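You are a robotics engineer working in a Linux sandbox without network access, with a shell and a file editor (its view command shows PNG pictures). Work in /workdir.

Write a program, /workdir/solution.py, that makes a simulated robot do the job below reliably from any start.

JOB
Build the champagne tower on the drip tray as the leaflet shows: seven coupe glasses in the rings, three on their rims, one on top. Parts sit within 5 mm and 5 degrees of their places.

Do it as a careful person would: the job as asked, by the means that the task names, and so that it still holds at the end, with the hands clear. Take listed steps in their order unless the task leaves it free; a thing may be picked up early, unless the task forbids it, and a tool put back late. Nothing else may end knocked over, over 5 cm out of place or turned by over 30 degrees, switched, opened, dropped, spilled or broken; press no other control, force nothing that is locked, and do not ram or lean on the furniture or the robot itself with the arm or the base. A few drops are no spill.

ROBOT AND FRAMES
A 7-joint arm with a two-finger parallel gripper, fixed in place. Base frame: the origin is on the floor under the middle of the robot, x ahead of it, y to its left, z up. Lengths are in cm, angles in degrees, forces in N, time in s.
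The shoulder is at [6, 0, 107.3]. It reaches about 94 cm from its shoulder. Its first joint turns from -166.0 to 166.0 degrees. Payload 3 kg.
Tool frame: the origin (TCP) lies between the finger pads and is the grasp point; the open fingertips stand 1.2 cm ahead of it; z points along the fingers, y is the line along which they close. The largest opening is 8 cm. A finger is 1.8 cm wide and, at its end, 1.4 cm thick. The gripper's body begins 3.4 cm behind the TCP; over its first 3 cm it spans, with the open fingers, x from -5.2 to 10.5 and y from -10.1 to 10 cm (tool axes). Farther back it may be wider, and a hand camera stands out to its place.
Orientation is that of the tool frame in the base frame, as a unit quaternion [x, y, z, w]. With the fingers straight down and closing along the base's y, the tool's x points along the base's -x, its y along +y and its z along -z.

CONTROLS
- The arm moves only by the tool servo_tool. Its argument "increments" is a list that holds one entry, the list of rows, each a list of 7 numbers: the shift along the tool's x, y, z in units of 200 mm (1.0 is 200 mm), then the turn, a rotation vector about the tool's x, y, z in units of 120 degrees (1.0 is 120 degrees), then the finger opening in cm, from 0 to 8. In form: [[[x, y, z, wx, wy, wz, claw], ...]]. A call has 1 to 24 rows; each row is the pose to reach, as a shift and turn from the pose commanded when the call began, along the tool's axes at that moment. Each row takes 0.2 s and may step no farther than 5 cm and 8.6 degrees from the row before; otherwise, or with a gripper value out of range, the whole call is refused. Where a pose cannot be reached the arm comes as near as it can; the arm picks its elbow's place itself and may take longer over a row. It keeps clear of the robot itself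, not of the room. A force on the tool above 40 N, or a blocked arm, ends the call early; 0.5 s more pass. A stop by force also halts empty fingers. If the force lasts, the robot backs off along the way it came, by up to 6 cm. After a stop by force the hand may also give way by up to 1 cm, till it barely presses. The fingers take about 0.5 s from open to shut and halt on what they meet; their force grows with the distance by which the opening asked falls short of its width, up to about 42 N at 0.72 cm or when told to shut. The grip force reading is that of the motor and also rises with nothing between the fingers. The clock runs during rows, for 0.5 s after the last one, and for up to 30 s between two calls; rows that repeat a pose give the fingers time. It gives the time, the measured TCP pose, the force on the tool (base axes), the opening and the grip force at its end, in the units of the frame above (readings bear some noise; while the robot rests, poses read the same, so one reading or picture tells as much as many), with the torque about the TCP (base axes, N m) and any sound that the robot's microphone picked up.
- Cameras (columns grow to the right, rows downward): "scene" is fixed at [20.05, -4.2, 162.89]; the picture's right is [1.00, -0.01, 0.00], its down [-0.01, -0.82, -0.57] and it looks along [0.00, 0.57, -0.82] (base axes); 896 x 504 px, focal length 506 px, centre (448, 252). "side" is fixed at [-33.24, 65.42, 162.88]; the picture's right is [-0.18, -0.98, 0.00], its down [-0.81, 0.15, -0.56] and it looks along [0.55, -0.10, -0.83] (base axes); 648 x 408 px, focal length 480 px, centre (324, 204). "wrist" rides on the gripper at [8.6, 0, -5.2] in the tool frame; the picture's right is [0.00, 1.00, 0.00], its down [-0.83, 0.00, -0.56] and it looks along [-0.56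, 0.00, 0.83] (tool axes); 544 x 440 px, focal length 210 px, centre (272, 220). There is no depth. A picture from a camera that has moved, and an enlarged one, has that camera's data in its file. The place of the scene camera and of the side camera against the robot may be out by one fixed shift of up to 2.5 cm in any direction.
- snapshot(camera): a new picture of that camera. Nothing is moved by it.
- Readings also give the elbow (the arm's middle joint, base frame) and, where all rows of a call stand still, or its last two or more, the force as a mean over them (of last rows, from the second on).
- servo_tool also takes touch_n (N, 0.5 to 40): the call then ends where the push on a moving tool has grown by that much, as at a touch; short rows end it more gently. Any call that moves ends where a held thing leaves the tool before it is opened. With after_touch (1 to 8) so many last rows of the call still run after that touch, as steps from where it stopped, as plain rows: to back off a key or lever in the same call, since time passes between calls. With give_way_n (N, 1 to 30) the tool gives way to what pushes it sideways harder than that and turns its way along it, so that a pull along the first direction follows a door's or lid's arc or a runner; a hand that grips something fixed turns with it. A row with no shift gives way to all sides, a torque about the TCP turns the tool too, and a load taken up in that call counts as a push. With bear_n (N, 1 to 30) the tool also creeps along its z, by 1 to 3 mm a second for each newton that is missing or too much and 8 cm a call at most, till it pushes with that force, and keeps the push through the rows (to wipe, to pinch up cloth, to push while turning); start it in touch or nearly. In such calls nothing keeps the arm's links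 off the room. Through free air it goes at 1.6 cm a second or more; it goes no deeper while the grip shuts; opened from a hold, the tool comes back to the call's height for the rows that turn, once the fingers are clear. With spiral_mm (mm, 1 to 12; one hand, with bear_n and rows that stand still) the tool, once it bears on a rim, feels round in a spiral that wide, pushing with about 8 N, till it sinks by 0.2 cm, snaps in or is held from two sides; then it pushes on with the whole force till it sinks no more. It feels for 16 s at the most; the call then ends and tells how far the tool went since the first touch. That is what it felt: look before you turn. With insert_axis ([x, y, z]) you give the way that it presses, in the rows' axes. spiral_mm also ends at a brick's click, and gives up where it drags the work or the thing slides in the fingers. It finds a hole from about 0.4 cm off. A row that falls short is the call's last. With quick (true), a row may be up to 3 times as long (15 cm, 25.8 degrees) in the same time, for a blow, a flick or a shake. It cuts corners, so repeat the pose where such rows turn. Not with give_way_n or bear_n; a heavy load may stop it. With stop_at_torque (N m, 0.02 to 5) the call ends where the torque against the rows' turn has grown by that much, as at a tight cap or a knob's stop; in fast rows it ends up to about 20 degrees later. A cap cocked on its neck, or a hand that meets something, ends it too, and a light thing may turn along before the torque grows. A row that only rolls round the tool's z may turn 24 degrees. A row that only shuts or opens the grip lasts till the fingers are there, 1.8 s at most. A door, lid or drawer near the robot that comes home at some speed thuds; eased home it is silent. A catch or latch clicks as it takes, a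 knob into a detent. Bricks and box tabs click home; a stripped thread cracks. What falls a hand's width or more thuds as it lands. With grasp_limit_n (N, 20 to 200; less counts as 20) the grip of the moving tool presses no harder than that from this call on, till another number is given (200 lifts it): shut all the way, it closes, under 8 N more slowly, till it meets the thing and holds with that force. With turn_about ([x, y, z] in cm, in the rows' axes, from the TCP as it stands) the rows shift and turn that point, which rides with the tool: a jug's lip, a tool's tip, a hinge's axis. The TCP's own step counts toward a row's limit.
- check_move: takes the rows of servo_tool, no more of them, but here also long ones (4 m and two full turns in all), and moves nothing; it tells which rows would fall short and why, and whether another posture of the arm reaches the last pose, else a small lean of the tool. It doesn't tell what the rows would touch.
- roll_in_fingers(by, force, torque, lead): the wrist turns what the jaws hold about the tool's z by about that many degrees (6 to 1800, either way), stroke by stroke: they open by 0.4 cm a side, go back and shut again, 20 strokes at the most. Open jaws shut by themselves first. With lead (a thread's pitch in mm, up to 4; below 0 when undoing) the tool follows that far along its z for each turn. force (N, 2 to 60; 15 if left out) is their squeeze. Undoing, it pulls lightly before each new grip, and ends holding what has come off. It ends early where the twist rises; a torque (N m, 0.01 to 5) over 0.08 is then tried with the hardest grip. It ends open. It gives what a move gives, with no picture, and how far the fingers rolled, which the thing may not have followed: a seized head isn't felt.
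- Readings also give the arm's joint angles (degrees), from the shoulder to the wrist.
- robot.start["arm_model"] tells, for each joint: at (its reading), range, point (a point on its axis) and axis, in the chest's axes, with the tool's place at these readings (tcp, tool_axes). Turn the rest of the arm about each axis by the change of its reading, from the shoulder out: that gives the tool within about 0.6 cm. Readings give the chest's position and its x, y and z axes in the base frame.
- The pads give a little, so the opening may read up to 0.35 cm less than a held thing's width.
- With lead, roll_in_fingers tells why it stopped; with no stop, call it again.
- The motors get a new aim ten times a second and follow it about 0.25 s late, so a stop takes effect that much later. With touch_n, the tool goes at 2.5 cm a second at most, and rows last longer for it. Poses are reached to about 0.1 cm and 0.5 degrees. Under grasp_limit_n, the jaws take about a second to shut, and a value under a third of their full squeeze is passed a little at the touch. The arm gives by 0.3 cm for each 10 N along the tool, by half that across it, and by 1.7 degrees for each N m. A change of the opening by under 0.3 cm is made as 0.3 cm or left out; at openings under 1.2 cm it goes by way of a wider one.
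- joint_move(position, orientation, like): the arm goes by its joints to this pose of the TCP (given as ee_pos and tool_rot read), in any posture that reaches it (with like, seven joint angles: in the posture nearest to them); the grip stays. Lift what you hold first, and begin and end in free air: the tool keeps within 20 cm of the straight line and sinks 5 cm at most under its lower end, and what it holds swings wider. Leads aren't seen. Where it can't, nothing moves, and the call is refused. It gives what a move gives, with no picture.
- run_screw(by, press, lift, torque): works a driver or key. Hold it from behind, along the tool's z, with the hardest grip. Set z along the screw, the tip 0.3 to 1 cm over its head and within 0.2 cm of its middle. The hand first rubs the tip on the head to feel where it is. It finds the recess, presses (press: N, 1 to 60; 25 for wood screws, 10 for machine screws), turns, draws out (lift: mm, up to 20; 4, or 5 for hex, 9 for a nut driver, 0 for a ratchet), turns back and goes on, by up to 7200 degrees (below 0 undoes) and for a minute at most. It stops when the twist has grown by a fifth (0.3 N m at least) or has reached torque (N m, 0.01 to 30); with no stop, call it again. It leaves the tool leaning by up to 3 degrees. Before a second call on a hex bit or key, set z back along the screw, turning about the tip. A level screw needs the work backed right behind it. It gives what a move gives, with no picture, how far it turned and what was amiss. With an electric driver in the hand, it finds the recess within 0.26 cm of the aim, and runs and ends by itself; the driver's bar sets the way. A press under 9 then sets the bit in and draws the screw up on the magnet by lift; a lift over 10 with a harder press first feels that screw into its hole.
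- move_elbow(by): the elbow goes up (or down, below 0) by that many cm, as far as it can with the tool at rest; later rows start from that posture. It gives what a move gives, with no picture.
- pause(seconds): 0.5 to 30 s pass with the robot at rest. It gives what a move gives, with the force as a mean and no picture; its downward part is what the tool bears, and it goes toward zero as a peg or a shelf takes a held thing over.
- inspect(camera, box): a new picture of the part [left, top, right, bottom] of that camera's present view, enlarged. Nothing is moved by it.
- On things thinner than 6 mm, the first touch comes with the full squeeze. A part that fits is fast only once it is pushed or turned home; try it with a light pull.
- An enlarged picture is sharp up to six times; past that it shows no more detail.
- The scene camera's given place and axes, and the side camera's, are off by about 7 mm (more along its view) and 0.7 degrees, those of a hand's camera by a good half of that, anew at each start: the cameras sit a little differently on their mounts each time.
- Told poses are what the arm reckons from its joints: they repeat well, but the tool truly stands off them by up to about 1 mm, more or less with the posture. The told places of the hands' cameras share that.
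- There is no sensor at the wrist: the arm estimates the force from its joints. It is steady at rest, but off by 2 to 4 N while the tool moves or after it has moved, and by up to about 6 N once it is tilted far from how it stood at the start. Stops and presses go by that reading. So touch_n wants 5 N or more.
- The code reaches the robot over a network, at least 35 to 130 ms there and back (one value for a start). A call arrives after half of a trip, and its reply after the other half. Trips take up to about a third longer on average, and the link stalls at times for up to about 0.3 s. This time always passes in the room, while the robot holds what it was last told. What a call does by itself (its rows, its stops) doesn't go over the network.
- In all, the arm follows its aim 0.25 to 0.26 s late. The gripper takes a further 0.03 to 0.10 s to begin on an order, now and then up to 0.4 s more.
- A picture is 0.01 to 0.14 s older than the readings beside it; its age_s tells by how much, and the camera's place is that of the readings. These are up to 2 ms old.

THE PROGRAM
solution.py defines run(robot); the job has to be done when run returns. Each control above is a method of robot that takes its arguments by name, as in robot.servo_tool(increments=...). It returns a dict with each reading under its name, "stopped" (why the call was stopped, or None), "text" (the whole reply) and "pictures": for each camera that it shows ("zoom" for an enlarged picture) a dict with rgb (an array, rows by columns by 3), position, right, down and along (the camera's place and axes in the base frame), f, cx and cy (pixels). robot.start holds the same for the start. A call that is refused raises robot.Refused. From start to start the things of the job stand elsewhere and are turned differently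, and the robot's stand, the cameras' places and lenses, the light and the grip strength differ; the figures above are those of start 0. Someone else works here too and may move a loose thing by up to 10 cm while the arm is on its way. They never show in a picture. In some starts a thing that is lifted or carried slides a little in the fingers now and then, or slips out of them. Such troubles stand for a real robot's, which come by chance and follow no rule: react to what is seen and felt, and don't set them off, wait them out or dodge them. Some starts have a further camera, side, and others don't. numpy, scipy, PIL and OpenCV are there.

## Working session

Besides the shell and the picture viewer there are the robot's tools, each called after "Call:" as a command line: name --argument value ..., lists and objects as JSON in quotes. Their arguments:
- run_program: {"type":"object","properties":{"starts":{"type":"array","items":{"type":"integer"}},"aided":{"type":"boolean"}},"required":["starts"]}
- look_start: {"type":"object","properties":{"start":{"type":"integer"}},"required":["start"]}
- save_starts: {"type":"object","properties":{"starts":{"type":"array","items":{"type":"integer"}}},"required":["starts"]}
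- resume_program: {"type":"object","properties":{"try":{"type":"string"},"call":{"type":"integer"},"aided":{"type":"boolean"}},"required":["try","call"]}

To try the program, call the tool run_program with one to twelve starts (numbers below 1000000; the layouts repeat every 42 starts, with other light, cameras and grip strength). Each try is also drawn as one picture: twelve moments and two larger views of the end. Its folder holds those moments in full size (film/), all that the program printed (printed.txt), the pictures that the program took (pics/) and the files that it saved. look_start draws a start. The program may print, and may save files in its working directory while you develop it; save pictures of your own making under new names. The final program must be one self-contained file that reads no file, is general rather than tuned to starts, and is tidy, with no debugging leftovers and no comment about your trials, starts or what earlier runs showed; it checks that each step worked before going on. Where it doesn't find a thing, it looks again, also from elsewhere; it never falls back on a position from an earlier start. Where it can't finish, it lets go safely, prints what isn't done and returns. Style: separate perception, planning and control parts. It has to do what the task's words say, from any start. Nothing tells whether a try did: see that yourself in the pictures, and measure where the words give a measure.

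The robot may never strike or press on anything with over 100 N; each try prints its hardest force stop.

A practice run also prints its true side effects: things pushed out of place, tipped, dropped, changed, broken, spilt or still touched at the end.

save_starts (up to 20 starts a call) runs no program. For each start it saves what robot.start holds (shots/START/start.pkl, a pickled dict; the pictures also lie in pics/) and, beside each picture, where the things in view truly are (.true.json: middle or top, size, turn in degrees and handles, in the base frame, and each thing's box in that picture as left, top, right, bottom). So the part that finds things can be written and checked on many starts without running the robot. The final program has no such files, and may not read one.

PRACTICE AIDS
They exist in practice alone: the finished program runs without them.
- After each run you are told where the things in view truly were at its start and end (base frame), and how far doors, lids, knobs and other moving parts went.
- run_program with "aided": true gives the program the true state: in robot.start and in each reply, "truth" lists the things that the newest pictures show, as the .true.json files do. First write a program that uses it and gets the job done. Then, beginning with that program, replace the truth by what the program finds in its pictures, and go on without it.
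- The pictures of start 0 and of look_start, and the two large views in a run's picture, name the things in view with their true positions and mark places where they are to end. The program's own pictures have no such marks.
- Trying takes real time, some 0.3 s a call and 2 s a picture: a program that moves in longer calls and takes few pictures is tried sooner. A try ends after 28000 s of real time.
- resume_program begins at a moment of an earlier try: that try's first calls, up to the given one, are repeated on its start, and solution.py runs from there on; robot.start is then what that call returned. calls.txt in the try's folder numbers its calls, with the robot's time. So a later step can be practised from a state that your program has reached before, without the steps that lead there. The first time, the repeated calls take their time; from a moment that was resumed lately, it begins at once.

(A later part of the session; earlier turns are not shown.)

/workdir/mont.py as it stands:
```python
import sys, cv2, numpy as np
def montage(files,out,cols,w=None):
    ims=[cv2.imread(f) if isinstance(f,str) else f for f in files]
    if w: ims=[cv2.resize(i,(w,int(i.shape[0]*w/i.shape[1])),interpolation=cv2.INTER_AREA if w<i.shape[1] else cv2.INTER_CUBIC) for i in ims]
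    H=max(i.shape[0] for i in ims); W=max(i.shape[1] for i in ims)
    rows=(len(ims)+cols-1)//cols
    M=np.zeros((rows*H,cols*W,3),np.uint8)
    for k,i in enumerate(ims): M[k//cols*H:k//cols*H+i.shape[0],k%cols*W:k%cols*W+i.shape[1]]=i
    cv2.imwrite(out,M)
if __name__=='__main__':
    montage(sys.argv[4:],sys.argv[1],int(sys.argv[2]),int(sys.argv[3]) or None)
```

View /workdir/v/m1.png

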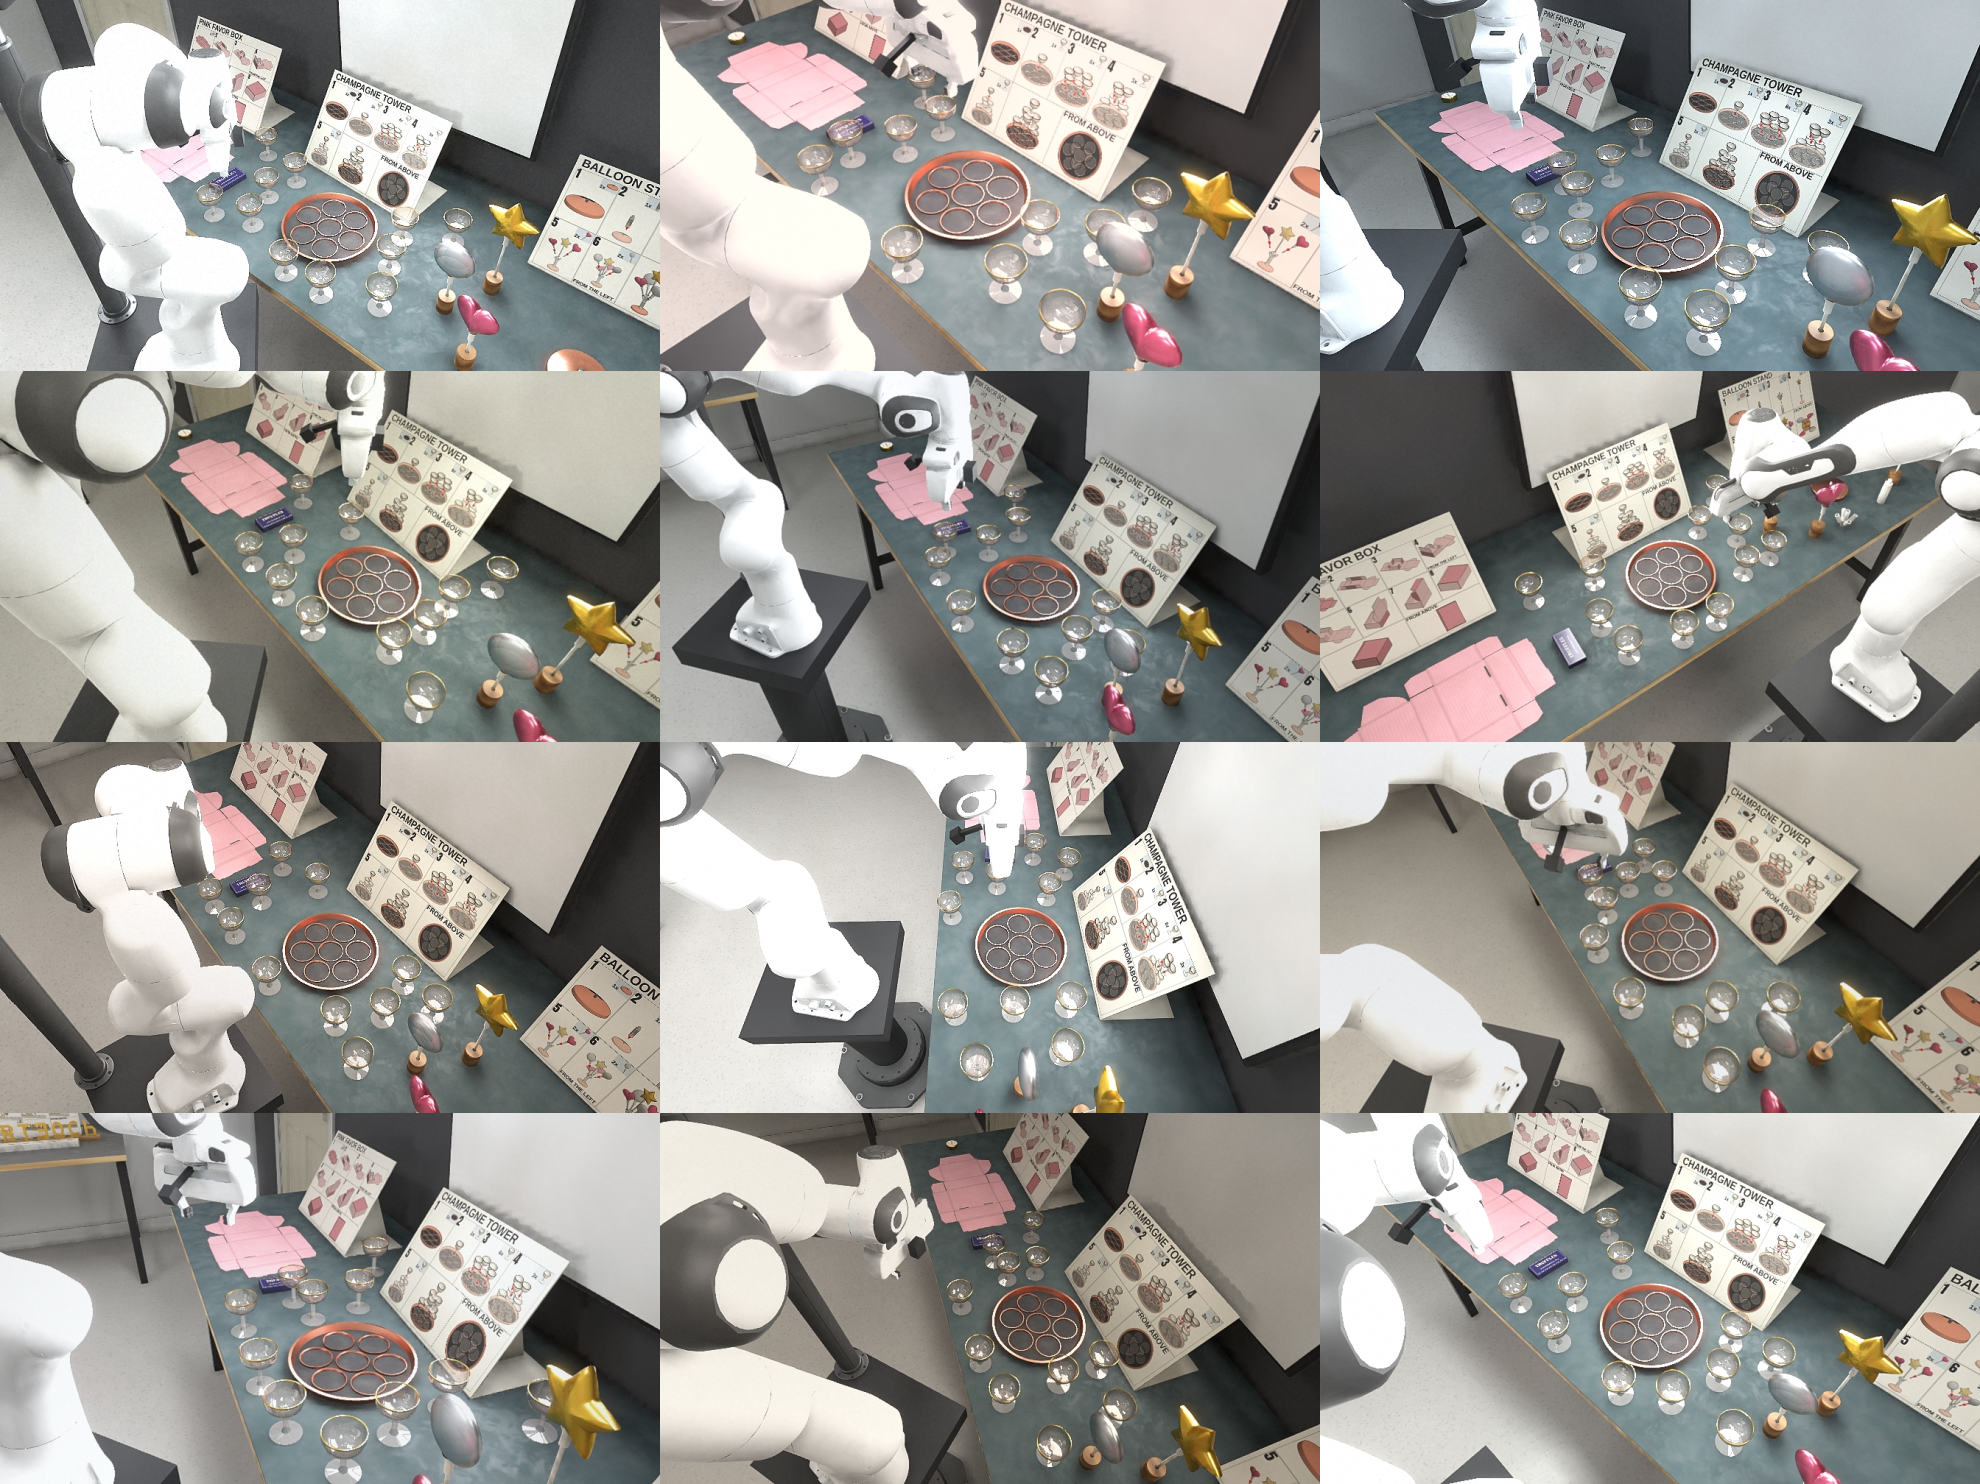

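```bash
cd /workdir; cat shots/*/pics/000_scene.true.json | python3 -c "
import sys,re,json
s=sys.stdin.read()
for m in re.finditer(r'\{\"name\": \"tower leaflet\".*?\}',s): print(m.group(0))
" | head -8; cat shots/4/pics/000_scene.true.json | python3 -c "
import json,sys
for t in json.load(sys.stdin)['things']: print(t)"
cat > solution.py <<'E'
def run(robot):
    for box in ([460,70,740,330],[470,100,620,220],[600,120,740,250],[460,180,620,300],[560,200,700,320],[370,250,560,385],[480,380,580,490],[250,250,340,340]):
        r=robot.inspect(camera='scene',box=box)
        p=r['pictures']['zoom']
        print({k:(v.shape if k=='rgb' else v) for k,v in p.items()})
    print(r['text'])
    print([m for m in dir(robot) if not m.startswith('_')])
E
```

```text
{"name": "tower leaflet", "centre": [45.6, 67.1, 87.3], "size": [42.0, 19.3, 26.5], "yaw": -44.0, "tilt": 0, "foot_top_z": [74.0, 100.5], "box": [193, 102, 412, 345]}
{"name": "tower leaflet", "centre": [53.2, 58.5, 87.3], "size": [42.0, 19.3, 26.5], "yaw": -41.0, "tilt": 0, "foot_top_z": [74.0, 100.5], "box": [427, 0, 747, 261]}
{"name": "tower leaflet", "centre": [61.5, 61.0, 87.3], "size": [42.0, 19.3, 26.5], "yaw": -43.0, "tilt": 0, "foot_top_z": [74.0, 100.5], "box": [479, 49, 768, 329]}
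{"name": "tower leaflet", "centre": [84.5, 20.2, 87.3], "size": [42.0, 19.3, 26.5], "yaw": -89.0, "tilt": 0, "foot_top_z": [74.0, 100.5], "box": [307, 70, 506, 269]}
{"name": "tower leaflet", "centre": [80.6, 10.4, 87.3], "size": [42.0, 19.3, 26.5], "yaw": -89.0, "tilt": 0, "foot_top_z": [74.0, 100.5], "box": [560, 115, 754, 378]}
{"name": "tower leaflet", "centre": [85.1, 5.3, 87.3], "size": [42.0, 19.3, 26.5], "yaw": -89.0, "tilt": 0, "foot_top_z": [74.0, 100.5], "box": [284, 53, 478, 270]}
{"name": "tower leaflet", "centre": [76.2, 13.5, 87.3], "size": [42.0, 19.3, 26.5], "yaw": -87.0, "tilt": 0, "foot_top_z": [74.0, 100.5], "box": [554, 61, 835, 367]}
{"name": "tower leaflet", "centre": [40.4, 73.5, 87.3], "size": [42.0, 19.3, 26.5], "yaw": -46.0, "tilt": 0, "foot_top_z": [74.0, 100.5], "box": [126, 0, 395, 291]}
{'name': 'drip tray', 'centre': [60.8, 20.5, 74.9], 'size': [25.8, 25.8, 1.9], 'yaw': -45.0, 'tilt': 0, 'foot_top_z': [74.0, 75.9], 'box': [382, 260, 548, 373]}
{'name': 'coupe glass', 'centre': [33.2, 19.9, 78.4], 'size': [7.3, 7.3, 8.8], 'yaw': -130.0, 'tilt': 0, 'foot_top_z': [74.0, 82.8], 'box': [259, 262, 311, 332]}
{'name': 'coupe glass', 'centre': [73.3, 4.0, 78.4], 'size': [7.3, 7.3, 8.8], 'yaw': -35.0, 'tilt': 0, 'foot_top_z': [74.0, 82.8], 'box': [536, 332, 592, 414]}
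{'name': 'coupe glass', 'centre': [42.0, 28.4, 78.4], 'size': [7.3, 7.3, 8.8], 'yaw': -32.0, 'tilt': 0, 'foot_top_z': [74.0, 82.8], 'box': [327, 232, 372, 297]}
{'name': 'coupe glass', 'centre': [56.7, -1.3, 78.4], 'size': [7.3, 7.3, 8.8], 'yaw': 46.0, 'tilt': 0, 'foot_top_z': [74.0, 82.8], 'box': [405, 361, 464, 447]}
{'name': 'coupe glass', 'centre': [48.5, 40.3, 78.4], 'size': [7.3, 7.3, 8.8], 'yaw': -13.0, 'tilt': 0, 'foot_top_z': [74.0, 82.8], 'box': [374, 196, 415, 255]}
{'name': 'coupe glass', 'centre': [81.6, 16.2, 78.4], 'size': [7.3, 7.3, 8.8], 'yaw': -47.0, 'tilt': 0, 'foot_top_z': [74.0, 82.8], 'box': [580, 277, 633, 350]}
{'name': 'coupe glass', 'centre': [37.1, 37.1, 78.4], 'size': [7.3, 7.3, 8.8], 'yaw': -45.0, 'tilt': 0, 'foot_top_z': [74.0, 82.8], 'box': [307, 205, 350, 266]}
{'name': 'coupe glass', 'centre': [67.3, -6.5, 78.4], 'size': [7.3, 7.3, 8.8], 'yaw': -91.0, 'tilt': 0, 'foot_top_z': [74.0, 82.8], 'box': [494, 393, 558, 485]}
{'name': 'coupe glass', 'centre': [55.6, 55.0, 78.4], 'size': [7.3, 7.3, 8.8], 'yaw': 138.0, 'tilt': 0, 'foot_top_z': [74.0, 82.8], 'box': [418, 160, 454, 214]}
{'name': 'coupe glass', 'centre': [91.0, 8.1, 78.4], 'size': [7.3, 7.3, 8.8], 'yaw': -144.0, 'tilt': 0, 'foot_top_z': [74.0, 82.8], 'box': [655, 313, 719, 387]}
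{'name': 'coupe glass', 'centre': [44.6, 11.3, 78.4], 'size': [7.3, 7.3, 8.8], 'yaw': -61.0, 'tilt': 0, 'foot_top_z': [74.0, 82.8], 'box': [324, 297, 376, 373]}
{'name': 'truffle pack', 'centre': [31.8, 43.1, 74.9], 'size': [10.5, 5.0, 1.9], 'yaw': 41.0, 'tilt': 0, 'foot_top_z': [74.0, 75.9], 'box': [279, 215, 341, 254]}
```

Call:
run_program --starts '[4]' --aided true

```text
start 4: the program ran to its end; ended at 1 s after 8 calls; force stops 0; side effects: none; picture: runs/004_start4/film.png
truly, at the start (base frame, cm): drip tray middle [60.8, 20.5, 74.9], turned -45.0 degrees; coupe glass middle [33.2, 19.9, 78.4], turned -130.0 degrees; coupe glass middle [73.3, 4.0, 78.4], turned -35.0 degrees; coupe glass middle [42.0, 28.4, 78.4], turned -32.0 degrees; coupe glass middle [56.7, -1.3, 78.4], turned 46.0 degrees; coupe glass middle [48.5, 40.3, 78.4], turned -13.0 degrees; coupe glass middle [81.6, 16.2, 78.4], turned -47.0 degrees; coupe glass middle [37.1, 37.1, 78.4], turned -45.0 degrees; coupe glass middle [67.3, -6.5, 78.4], turned -91.0 degrees; coupe glass middle [55.6, 55.0, 78.4], turned 138.0 degrees; coupe glass middle [91.0, 8.1, 78.4], turned -144.0 degrees; coupe glass middle [44.6, 11.3, 78.4], turned -61.0 degrees; truffle pack middle [31.8, 43.1, 74.9], turned 41.0 degrees
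truly, at the end (base frame, cm): drip tray middle [60.8, 20.5, 74.9], turned -45.0 degrees; coupe glass middle [33.2, 19.9, 78.4], turned -130.0 degrees; coupe glass middle [73.3, 4.0, 78.4], turned -35.0 degrees; coupe glass middle [42.0, 28.4, 78.4], turned -32.0 degrees; coupe glass middle [56.7, -1.3, 78.4], turned 46.0 degrees; coupe glass middle [48.5, 40.3, 78.4], turned -13.0 degrees; coupe glass middle [81.6, 16.2, 78.4], turned -47.0 degrees; coupe glass middle [37.1, 37.1, 78.4], turned -45.0 degrees; coupe glass middle [67.3, -6.5, 78.4], turned -91.0 degrees; coupe glass middle [55.6, 55.0, 78.4], turned 138.0 degrees; coupe glass middle [91.0, 8.1, 78.4], turned -144.0 degrees; coupe glass middle [44.6, 11.3, 78.4], turned -61.0 degrees; truffle pack middle [31.8, 43.1, 74.9], turned 41.0 degrees
{'position': array([ 59.05, -51.92, 137.9 ]), 'right': array([1.    , 0.0059, 0.    ]), 'down': array([ 0.0034, -0.5825, -0.8128]), 'along': array([-0.0048,  0.8128, -0.5826]), 'f': 1154.0, 'cx': 153.4, 'cy': 352.8, 'age_s': 0.053, 'rgb': (504, 896, 3)}
{'position': array([ 59.05, -51.92, 137.9 ]), 'right': array([1.    , 0.0059, 0.    ]), 'down': array([ 0.0034, -0.5825, -0.8128]), 'along': array([-0.0048,  0.8128, -0.5826]), 'f': 2500.3, 'cx': 40.6, 'cy': 638.4, 'age_s': 0.03, 'rgb': (504, 896, 3)}
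{'position': array([ 59.05, -51.92, 137.9 ]), 'right': array([1.    , 0.0059, 0.    ]), 'down': array([ 0.0034, -0.5825, -0.8128]), 'along': array([-0.0048,  0.8128, -0.5826]), 'f': 2308.0, 'cx': -412.7, 'cy': 511.8, 'age_s': 0.05, 'rgb': (504, 896, 3)}
{'position': array([ 59.05, -51.92, 137.9 ]), 'right': array([1.    , 0.0059, 0.    ]), 'down': array([ 0.0034, -0.5825, -0.8128]), 'along': array([-0.0048,  0.8128, -0.5826]), 'f': 2500.3, 'cx': 61.6, 'cy': 302.4, 'age_s': 0.049, 'rgb': (504, 896, 3)}
{'position': array([ 59.05, -51.92, 137.9 ]), 'right': array([1.    , 0.0059, 0.    ]), 'down': array([ 0.0034, -0.5825, -0.8128]), 'along': array([-0.0048,  0.8128, -0.5826]), 'f': 2500.3, 'cx': -316.4, 'cy': 218.4, 'age_s': 0.026, 'rgb': (504, 896, 3)}
{'position': array([ 59.05, -51.92, 137.9 ]), 'right': array([1.    , 0.0059, 0.    ]), 'down': array([ 0.0034, -0.5825, -0.8128]), 'along': array([-0.0048,  0.8128, -0.5826]), 'f': 2222.5, 'cx': 384.5, 'cy': 7.5, 'age_s': 0.035, 'rgb': (504, 896, 3)}
{'position': array([ 59.05, -51.92, 137.9 ]), 'right': array([1.    , 0.0059, 0.    ]), 'down': array([ 0.0034, -0.5825, -0.8128]), 'along': array([-0.0048,  0.8128, -0.5826]), 'f': 2727.6, 'cx': 72.3, 'cy': -586.5, 'age_s': 0.045, 'rgb': (504, 896, 3)}
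{'position': array([ 59.05, -51.92, 137.9 ]), 'right': array([1.    , 0.0059, 0.    ]), 'down': array([ 0.0034, -0.5825, -0.8128]), 'along': array([-0.0048,  0.8128, -0.5826]), 'f': 3333.8, 'cx': 1304.8, 'cy': 11.2, 'age_s': 0.045, 'rgb': (504, 896, 3)}
5.60 times; it has an f, cx and cy of its own
['Refused', 'start']
```

```bash
cd /workdir; ls -R runs/004_start4; cat runs/004_start4/calls.txt
```

```text
runs/004_start4:
calls.txt
film
film.png
pics
printed.txt
solution.py

runs/004_start4/film:
00_0s.png
01_0s.png
02_0s.png
03_0s.png
04_0s.png
05_0s.png
06_1s.png
07_1s.png
08_1s.png
09_1s.png
10_1s.png
11_1s.png

runs/004_start4/pics:
000_scene.json
000_scene.png
000_side.json
000_side.png
000_wrist.json
000_wrist.png
001_zoom.json
001_zoom.png
002_zoom.json
002_zoom.png
003_zoom.json
003_zoom.png
004_zoom.json
004_zoom.png
005_zoom.json
005_zoom.png
006_zoom.json
006_zoom.png
007_zoom.json
007_zoom.png
008_zoom.json
008_zoom.png
1 0.1 s inspect
2 0.2 s inspect
3 0.3 s inspect
4 0.4 s inspect
5 0.5 s inspect
6 0.6 s inspect
7 0.9 s inspect
8 1.0 s inspect
```

View /workdir/runs/004_start4/film.png

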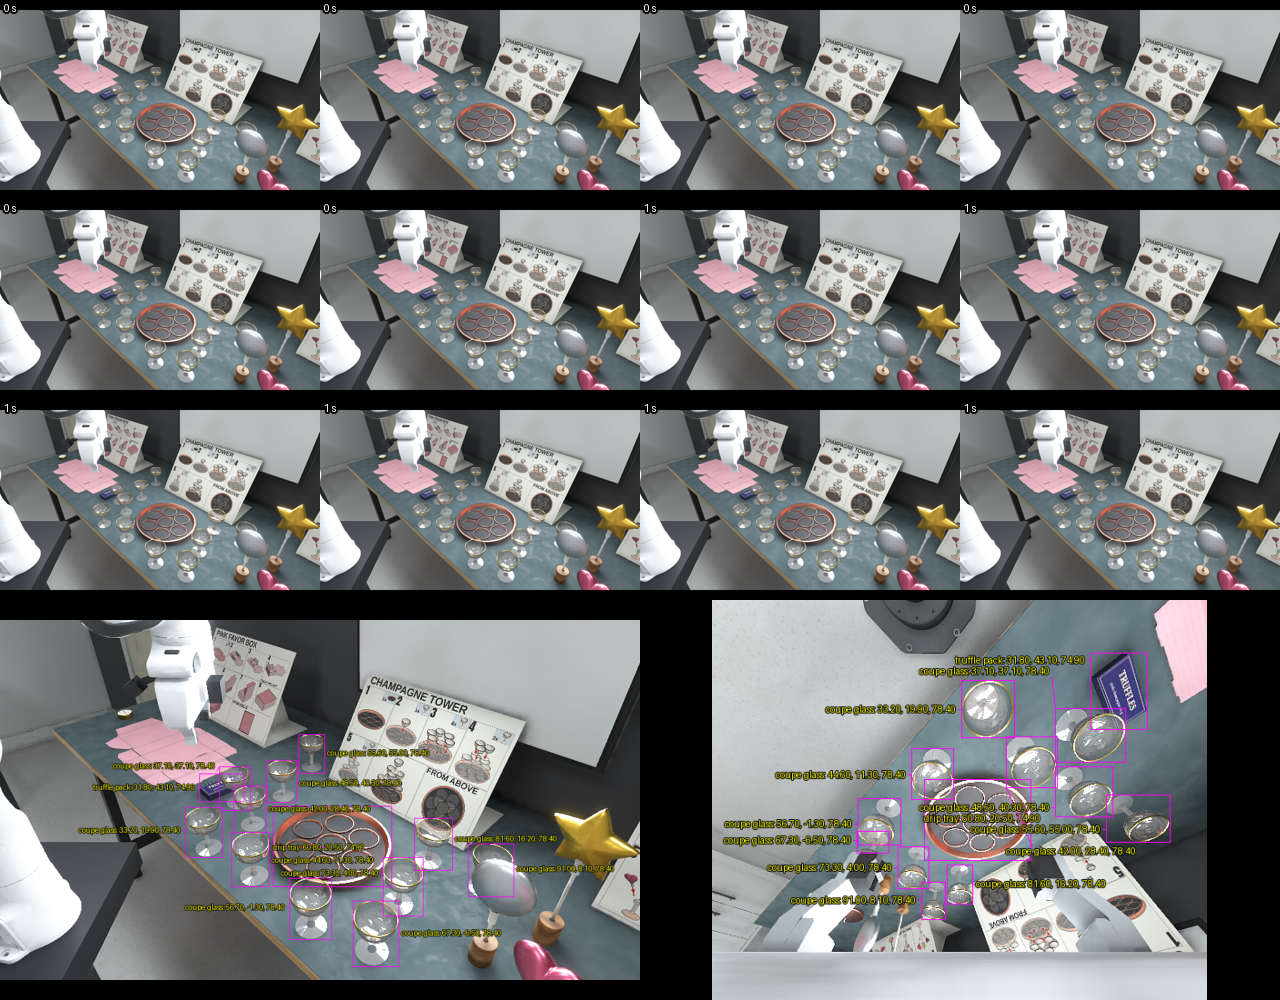

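View /workdir/runs/004_start4/pics/001_zoom.png

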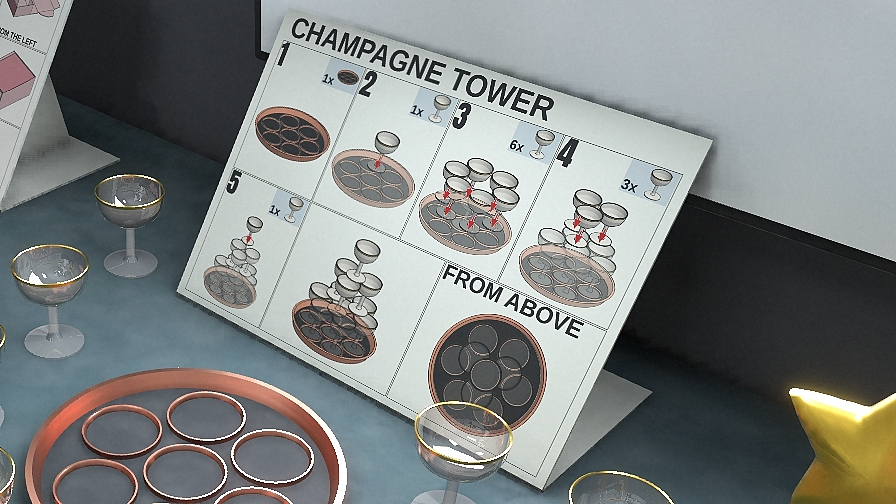

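```bash
cd /workdir; python3 mont.py v/m2.png 2 0 runs/004_start4/pics/00[2-5]_zoom.png; python3 mont.py v/m3.png 2 0 runs/004_start4/pics/00[6-8]_zoom.png
```

```text
(no output)
```

View /workdir/v/m2.png

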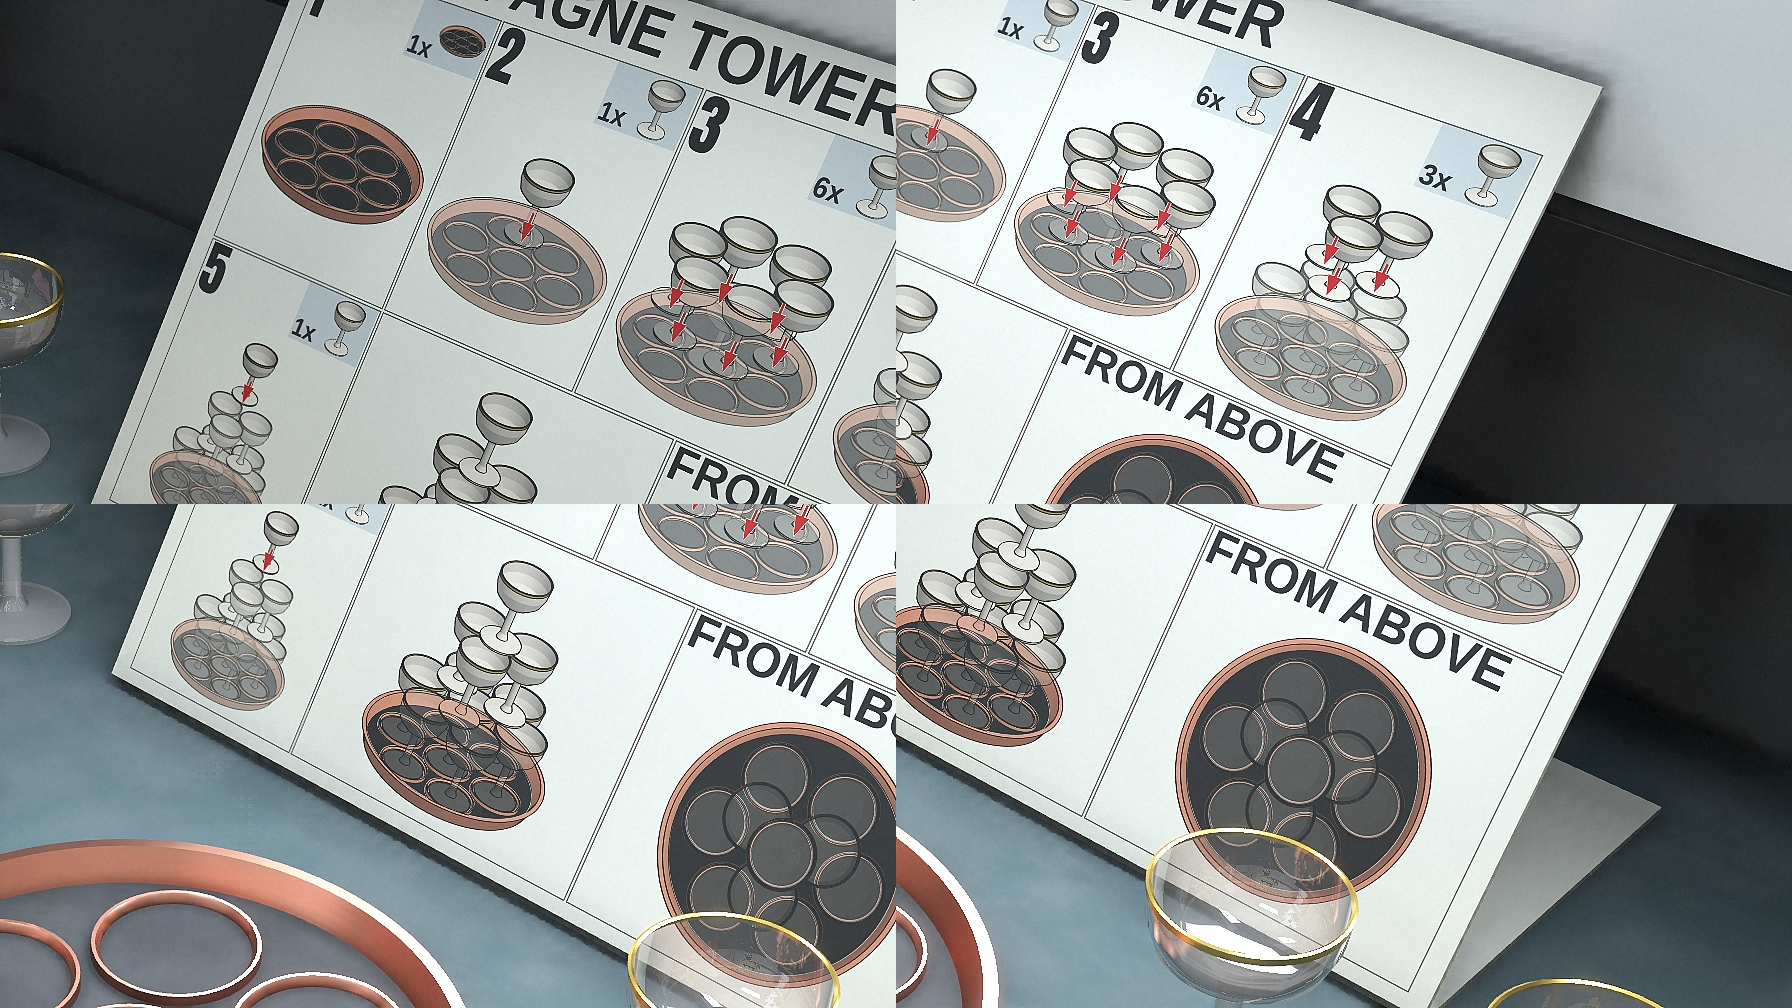

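View /workdir/v/m3.png

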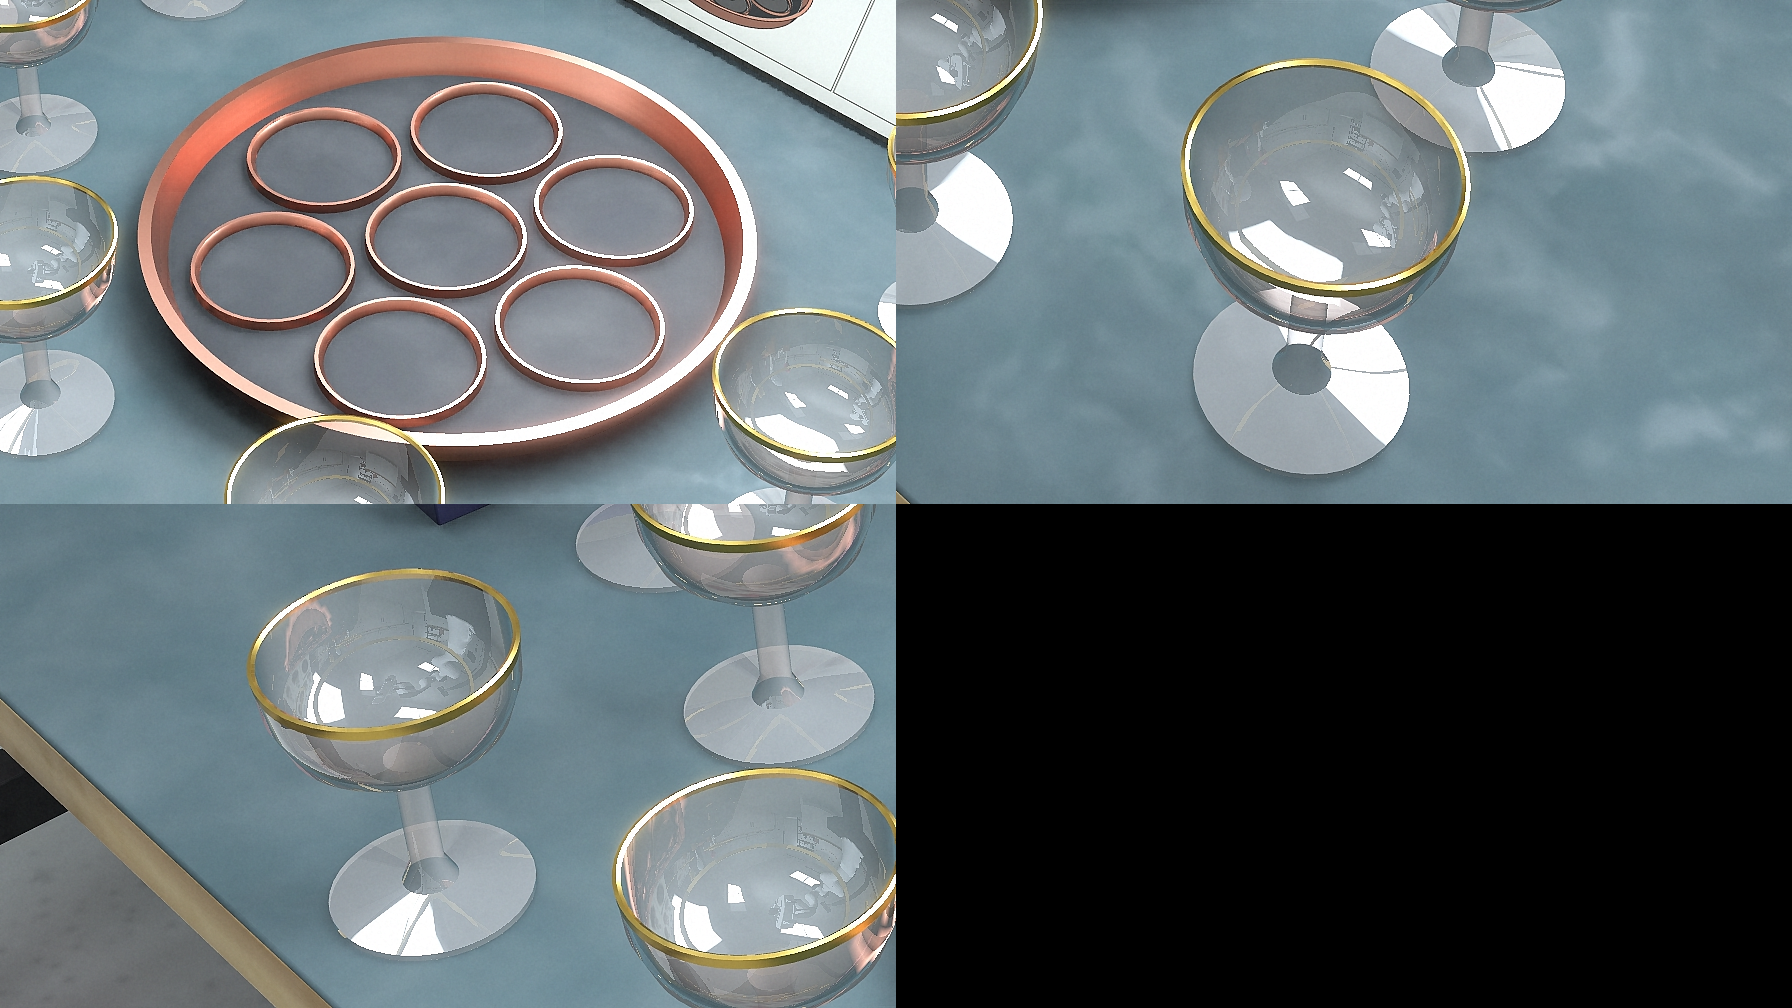

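```bash
cd /workdir; mkdir -p dev; cat > dev/base.py <<'E'
import numpy as np, pickle, time
from scipy.spatial.transform import Rotation as Rot
def down(yaw,lean=0):
    """tool z down; camera side (tool x) points to azimuth yaw; lean about tool y"""
    c,s=np.cos(np.radians(yaw)),np.sin(np.radians(yaw))
    R=np.array([[c,s,0],[s,-c,0],[0,0,-1.]])
    return R@Rot.from_euler('y',lean,degrees=True).as_matrix()
class Arm:
    def __init__(s,robot):
        s.r=robot; s.last=robot.start; s.claw=8.0; s.log=[]
    @property
    def p(s): return np.array(s.last['ee_pos'],float)
    @property
    def R(s): return Rot.from_quat(s.last['tool_rot']).as_matrix()
    def show(s,tag=''):
        r=s.last
        print(tag,'t',r['clock'],'p',r['ee_pos'],'q',r['tool_rot'],'F',r['wrist_force'],'T',r['ft_torque'],'w',r['grip_width'],r['grasp_force'],'stop',r['stopped'],'pics',list(r.get('pictures',{})),'j',r.get('joint angles'))
    def go(s,p=None,R=None,claw=None,step=4.0,turn=7.0,hold=0,**kw):
        p=s.p if p is None else np.array(p,float); R=s.R if R is None else R
        if claw is not None: s.claw=claw
        while True:
            p0,R0=s.p,s.R
            d=R0.T@(p-p0); w=Rot.from_matrix(R0.T@R).as_rotvec(degrees=True)
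            n=max(1,int(np.ceil(max(np.linalg.norm(d)/step,np.linalg.norm(w)/turn))))
            m=min(n,24)
            rows=[[*(d*k/n/20),*(w*k/n/120),s.claw] for k in range(1,m+1)]
            if m==n: rows+= [rows[-1]]*min(hold,24-m)
            s.last=s.r.servo_tool(increments=[[list(map(float,x)) for x in rows]],**kw)
            if s.last['stopped'] or m==n: return s.last
    def snap(s,cam='wrist',box=None,tag=''):
        r=s.r.snapshot(camera=cam) if box is None else s.r.inspect(camera=cam,box=[int(b) for b in box])
        pic=r['pictures'][cam if box is None else 'zoom']
        s.log.append(dict(tag=tag,cam=cam,pic=pic,p=s.p,R=s.R,truth=r.get('truth'),q=s.last.get('joint angles')))
        return pic
    def save(s): pickle.dump(s.log,open('log.pkl','wb'))
def proj(pic,P):
    d=np.asarray(P,float)-pic['position']
    z=d@pic['along']
    return np.stack([pic['cx']+pic['f']*(d@pic['right'])/z,pic['cy']+pic['f']*(d@pic['down'])/z],-1)
E
cat dev/base.py > solution.py; cat >> solution.py <<'E'
def run(robot):
    a=Arm(robot)
    T=robot.start['truth']; print(type(T), T if not isinstance(T,list) else T[:2])
    tray=np.array([60.8,20.5,74])
    a.go(a.p+[0,0,3]); a.show(); print(a.last['text']); print(a.last.keys())
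    a.go([*tray[:2],104],down(180)); a.show(); a.snap(tag='t1')
    a.go([*tray[:2],92],down(180)); a.show(); a.snap(tag='t2')
    r=robot.snapshot(camera='wrist'); print(r['text'],r.keys())
    a.snap(box=[136,20,408,240],tag='t2z')
    a.go([*tray[:2],92],down(225)); a.show(); a.snap(tag='t3')
    a.go([*tray[:2],92],down(270)); a.show(); a.snap(tag='t4')
    g=np.array([56.7,-1.3])
    a.go([*g,92],down(180)); a.show(); a.snap(tag='g1')
    a.go([*g,86],down(180)); a.show(); a.snap(tag='g2'); a.snap(box=[136,120,408,340],tag='g2z')
    a.go([*g,82],down(180),step=0.5,touch_n=6); a.show(); a.snap(tag='g3')
    r=a.go(claw=6.0,hold=3,grasp_limit_n=20); a.show(); print(r['text']); a.snap(tag='g4')
    a.go([*g,88],step=1); a.show(); a.snap(tag='g5')
    sc=robot.start['pictures']['scene']; u=proj(sc,[*g,85]); a.snap('scene',box=[u[0]-80,u[1]-60,u[0]+80,u[1]+60],tag='g5s')
    r=robot.pause(seconds=1); print(r['text'])
    a.go([*g,82.5],step=1); a.show()
    r=a.go([*g,81.5],step=0.1,touch_n=5); a.show(); print(r['text'])
    a.go(claw=8,hold=3); a.show()
    a.go([*g,92],step=1); a.show(); a.snap(tag='g6')
    a.save()
E
```

```text
(no output)
```

Call:
run_program --starts '[4]' --aided true

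```text
start 4: the program ran to its end; ended at 30 s after 29 calls; force stops 0; side effects: none; picture: runs/005_start4/film.png
truly, at the start (base frame, cm): drip tray middle [60.8, 20.5, 74.9], turned -45.0 degrees; coupe glass middle [33.2, 19.9, 78.4], turned -130.0 degrees; coupe glass middle [73.3, 4.0, 78.4], turned -35.0 degrees; coupe glass middle [42.0, 28.4, 78.4], turned -32.0 degrees; coupe glass middle [56.7, -1.3, 78.4], turned 46.0 degrees; coupe glass middle [48.5, 40.3, 78.4], turned -13.0 degrees; coupe glass middle [81.6, 16.2, 78.4], turned -47.0 degrees; coupe glass middle [37.1, 37.1, 78.4], turned -45.0 degrees; coupe glass middle [67.3, -6.5, 78.4], turned -91.0 degrees; coupe glass middle [55.6, 55.0, 78.4], turned 138.0 degrees; coupe glass middle [91.0, 8.1, 78.4], turned -144.0 degrees; coupe glass middle [44.6, 11.3, 78.4], turned -61.0 degrees; truffle pack middle [31.8, 43.1, 74.9], turned 41.0 degrees
truly, at the end (base frame, cm): drip tray middle [60.8, 20.5, 74.9], turned -45.0 degrees; coupe glass middle [33.2, 19.9, 78.4], turned -130.0 degrees; coupe glass middle [73.3, 4.0, 78.4], turned -35.0 degrees; coupe glass middle [42.0, 28.4, 78.4], turned -32.0 degrees; coupe glass middle [56.6, -1.4, 78.4], turned 45.0 degrees; coupe glass middle [48.5, 40.3, 78.4], turned -13.0 degrees; coupe glass middle [81.6, 16.2, 78.4], turned -47.0 degrees; coupe glass middle [37.1, 37.1, 78.4], turned -45.0 degrees; coupe glass middle [67.3, -6.5, 78.4], turned -91.0 degrees; coupe glass middle [55.6, 55.0, 78.4], turned 138.0 degrees; coupe glass middle [91.0, 8.1, 78.4], turned -144.0 degrees; coupe glass middle [44.6, 11.3, 78.4], turned -61.0 degrees; round balloon middle [85.5, -7.7, 85.2], turned -43.0 degrees; heart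 balloon middle [85.8, -22.2, 84.5], turned -57.0 degrees; star balloon middle [98.4, -3.4, 88.6], turned -50.0 degrees
stop None pics [] j [5.4, 20.0, -6.2, 135.5, 5.7, 24.6, -5.6]
clock: 17.5
ee_pos: [56.77, -1.21, 82.05]
tool_rot: [0.0, 1.0, 0.001, 0.001]
wrist_force: [-2.0, 0.9, -0.4]
mean force: [-1.86, 0.91, -0.27]
ft_torque: [-0.06, -0.34, 0.12]
grip_width: 7.01
grasp_force: 20.2
joint angles: [5.4, 20.0, -6.2, 135.5, 5.7, 24.6, -5.6]
elbow: [24.51, 0.9, 134.21]
joints allow a turn about the tool's z of: [160.0, -250.0]
chest position: [0.01, -0.01, 107.32]
chest axes: [[1.0, 0.0, 0.0], [0.0, 1.0, 0.0], [0.0, 0.0, 1.0]]
 t 19.4 p [56.66, -1.33, 87.93] q [0.0, 1.0, 0.001, 0.001] F [-0.4, -1.0, -2.7] T [0.06, -0.11, 0.04] w 7.01 20.1 stop None pics [] j [6.2, 11.5, -7.5, 136.2, 3.2, 32.4, -3.9]
clock: 21.3
ee_pos: [56.68, -1.33, 88.01]
tool_rot: [0.0, 1.0, 0.001, 0.001]
wrist_force: [-0.7, -0.8, -2.6]
mean force: [-0.54, -0.84, -2.67]
ft_torque: [0.03, -0.16, -0.01]
grip_width: 7.01
grasp_force: 19.7
joint angles: [6.2, 11.4, -7.5, 136.2, 3.2, 32.4, -3.9]
elbow: [20.29, 0.51, 136.7]
chest position: [0.01, -0.01, 107.32]
chest axes: [[1.0, 0.0, 0.0], [0.0, 1.0, 0.0], [0.0, 0.0, 1.0]]
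 t 23.1 p [56.69, -1.33, 82.5] q [-0.001, 1.0, 0.001, 0.001] F [-0.1, 0.8, -1.1] T [-0.05, -0.12, 0.08] w 7.01 19.5 stop None pics [] j [5.3, 19.2, -6.2, 135.8, 5.3, 25.1, -5.5]
 t 25.5 p [56.64, -1.33, 82.05] q [0.0, 1.0, 0.001, 0.001] F [-0.8, -0.2, 0.7] T [0.03, -0.07, 0.15] w 7.01 19.1 stop stopped in row 9: the force on the tool changed by as much as was asked; the commanded pose now lies on the row's line, as far along as the tool got pics [] j [5.1, 19.8, -6.1, 135.8, 5.5, 24.5, -5.6]
clock: 25.5
ee_pos: [56.64, -1.33, 82.05]
tool_rot: [0.0, 1.0, 0.001, 0.001]
wrist_force: [-0.8, -0.2, 0.7]
ft_torque: [0.03, -0.07, 0.15]
grip_width: 7.01
grasp_force: 19.1
joint angles: [5.1, 19.8, -6.1, 135.8, 5.5, 24.5, -5.6]
elbow: [24.4, 0.81, 134.2]
joints allow a turn about the tool's z of: [160.0, -250.0]
chest position: [0.01, -0.01, 107.32]
chest axes: [[1.0, 0.0, 0.0], [0.0, 1.0, 0.0], [0.0, 0.0, 1.0]]
stopped in row 9: the force on the tool changed by as much as was asked; the commanded pose now lies on the row's line, as far along as the tool got
 t 27.1 p [56.75, -1.33, 82.06] q [0.0, 1.0, 0.001, 0.001] F [-1.0, -0.2, -0.1] T [-0.02, -0.18, 0.07] w 8.0 0.0 stop None pics [] j [5.1, 19.9, -6.0, 135.6, 5.5, 24.6, -5.6]
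 t 29.7 p [56.68, -1.23, 91.99] q [-0.001, 1.0, 0.001, 0.001] F [0.4, 0.1, -2.4] T [0.04, 0.02, -0.09] w 8.0 0.1 stop None pics [] j [6.2, 6.4, -7.6, 135.6, 1.7, 38.0, -2.8]
```

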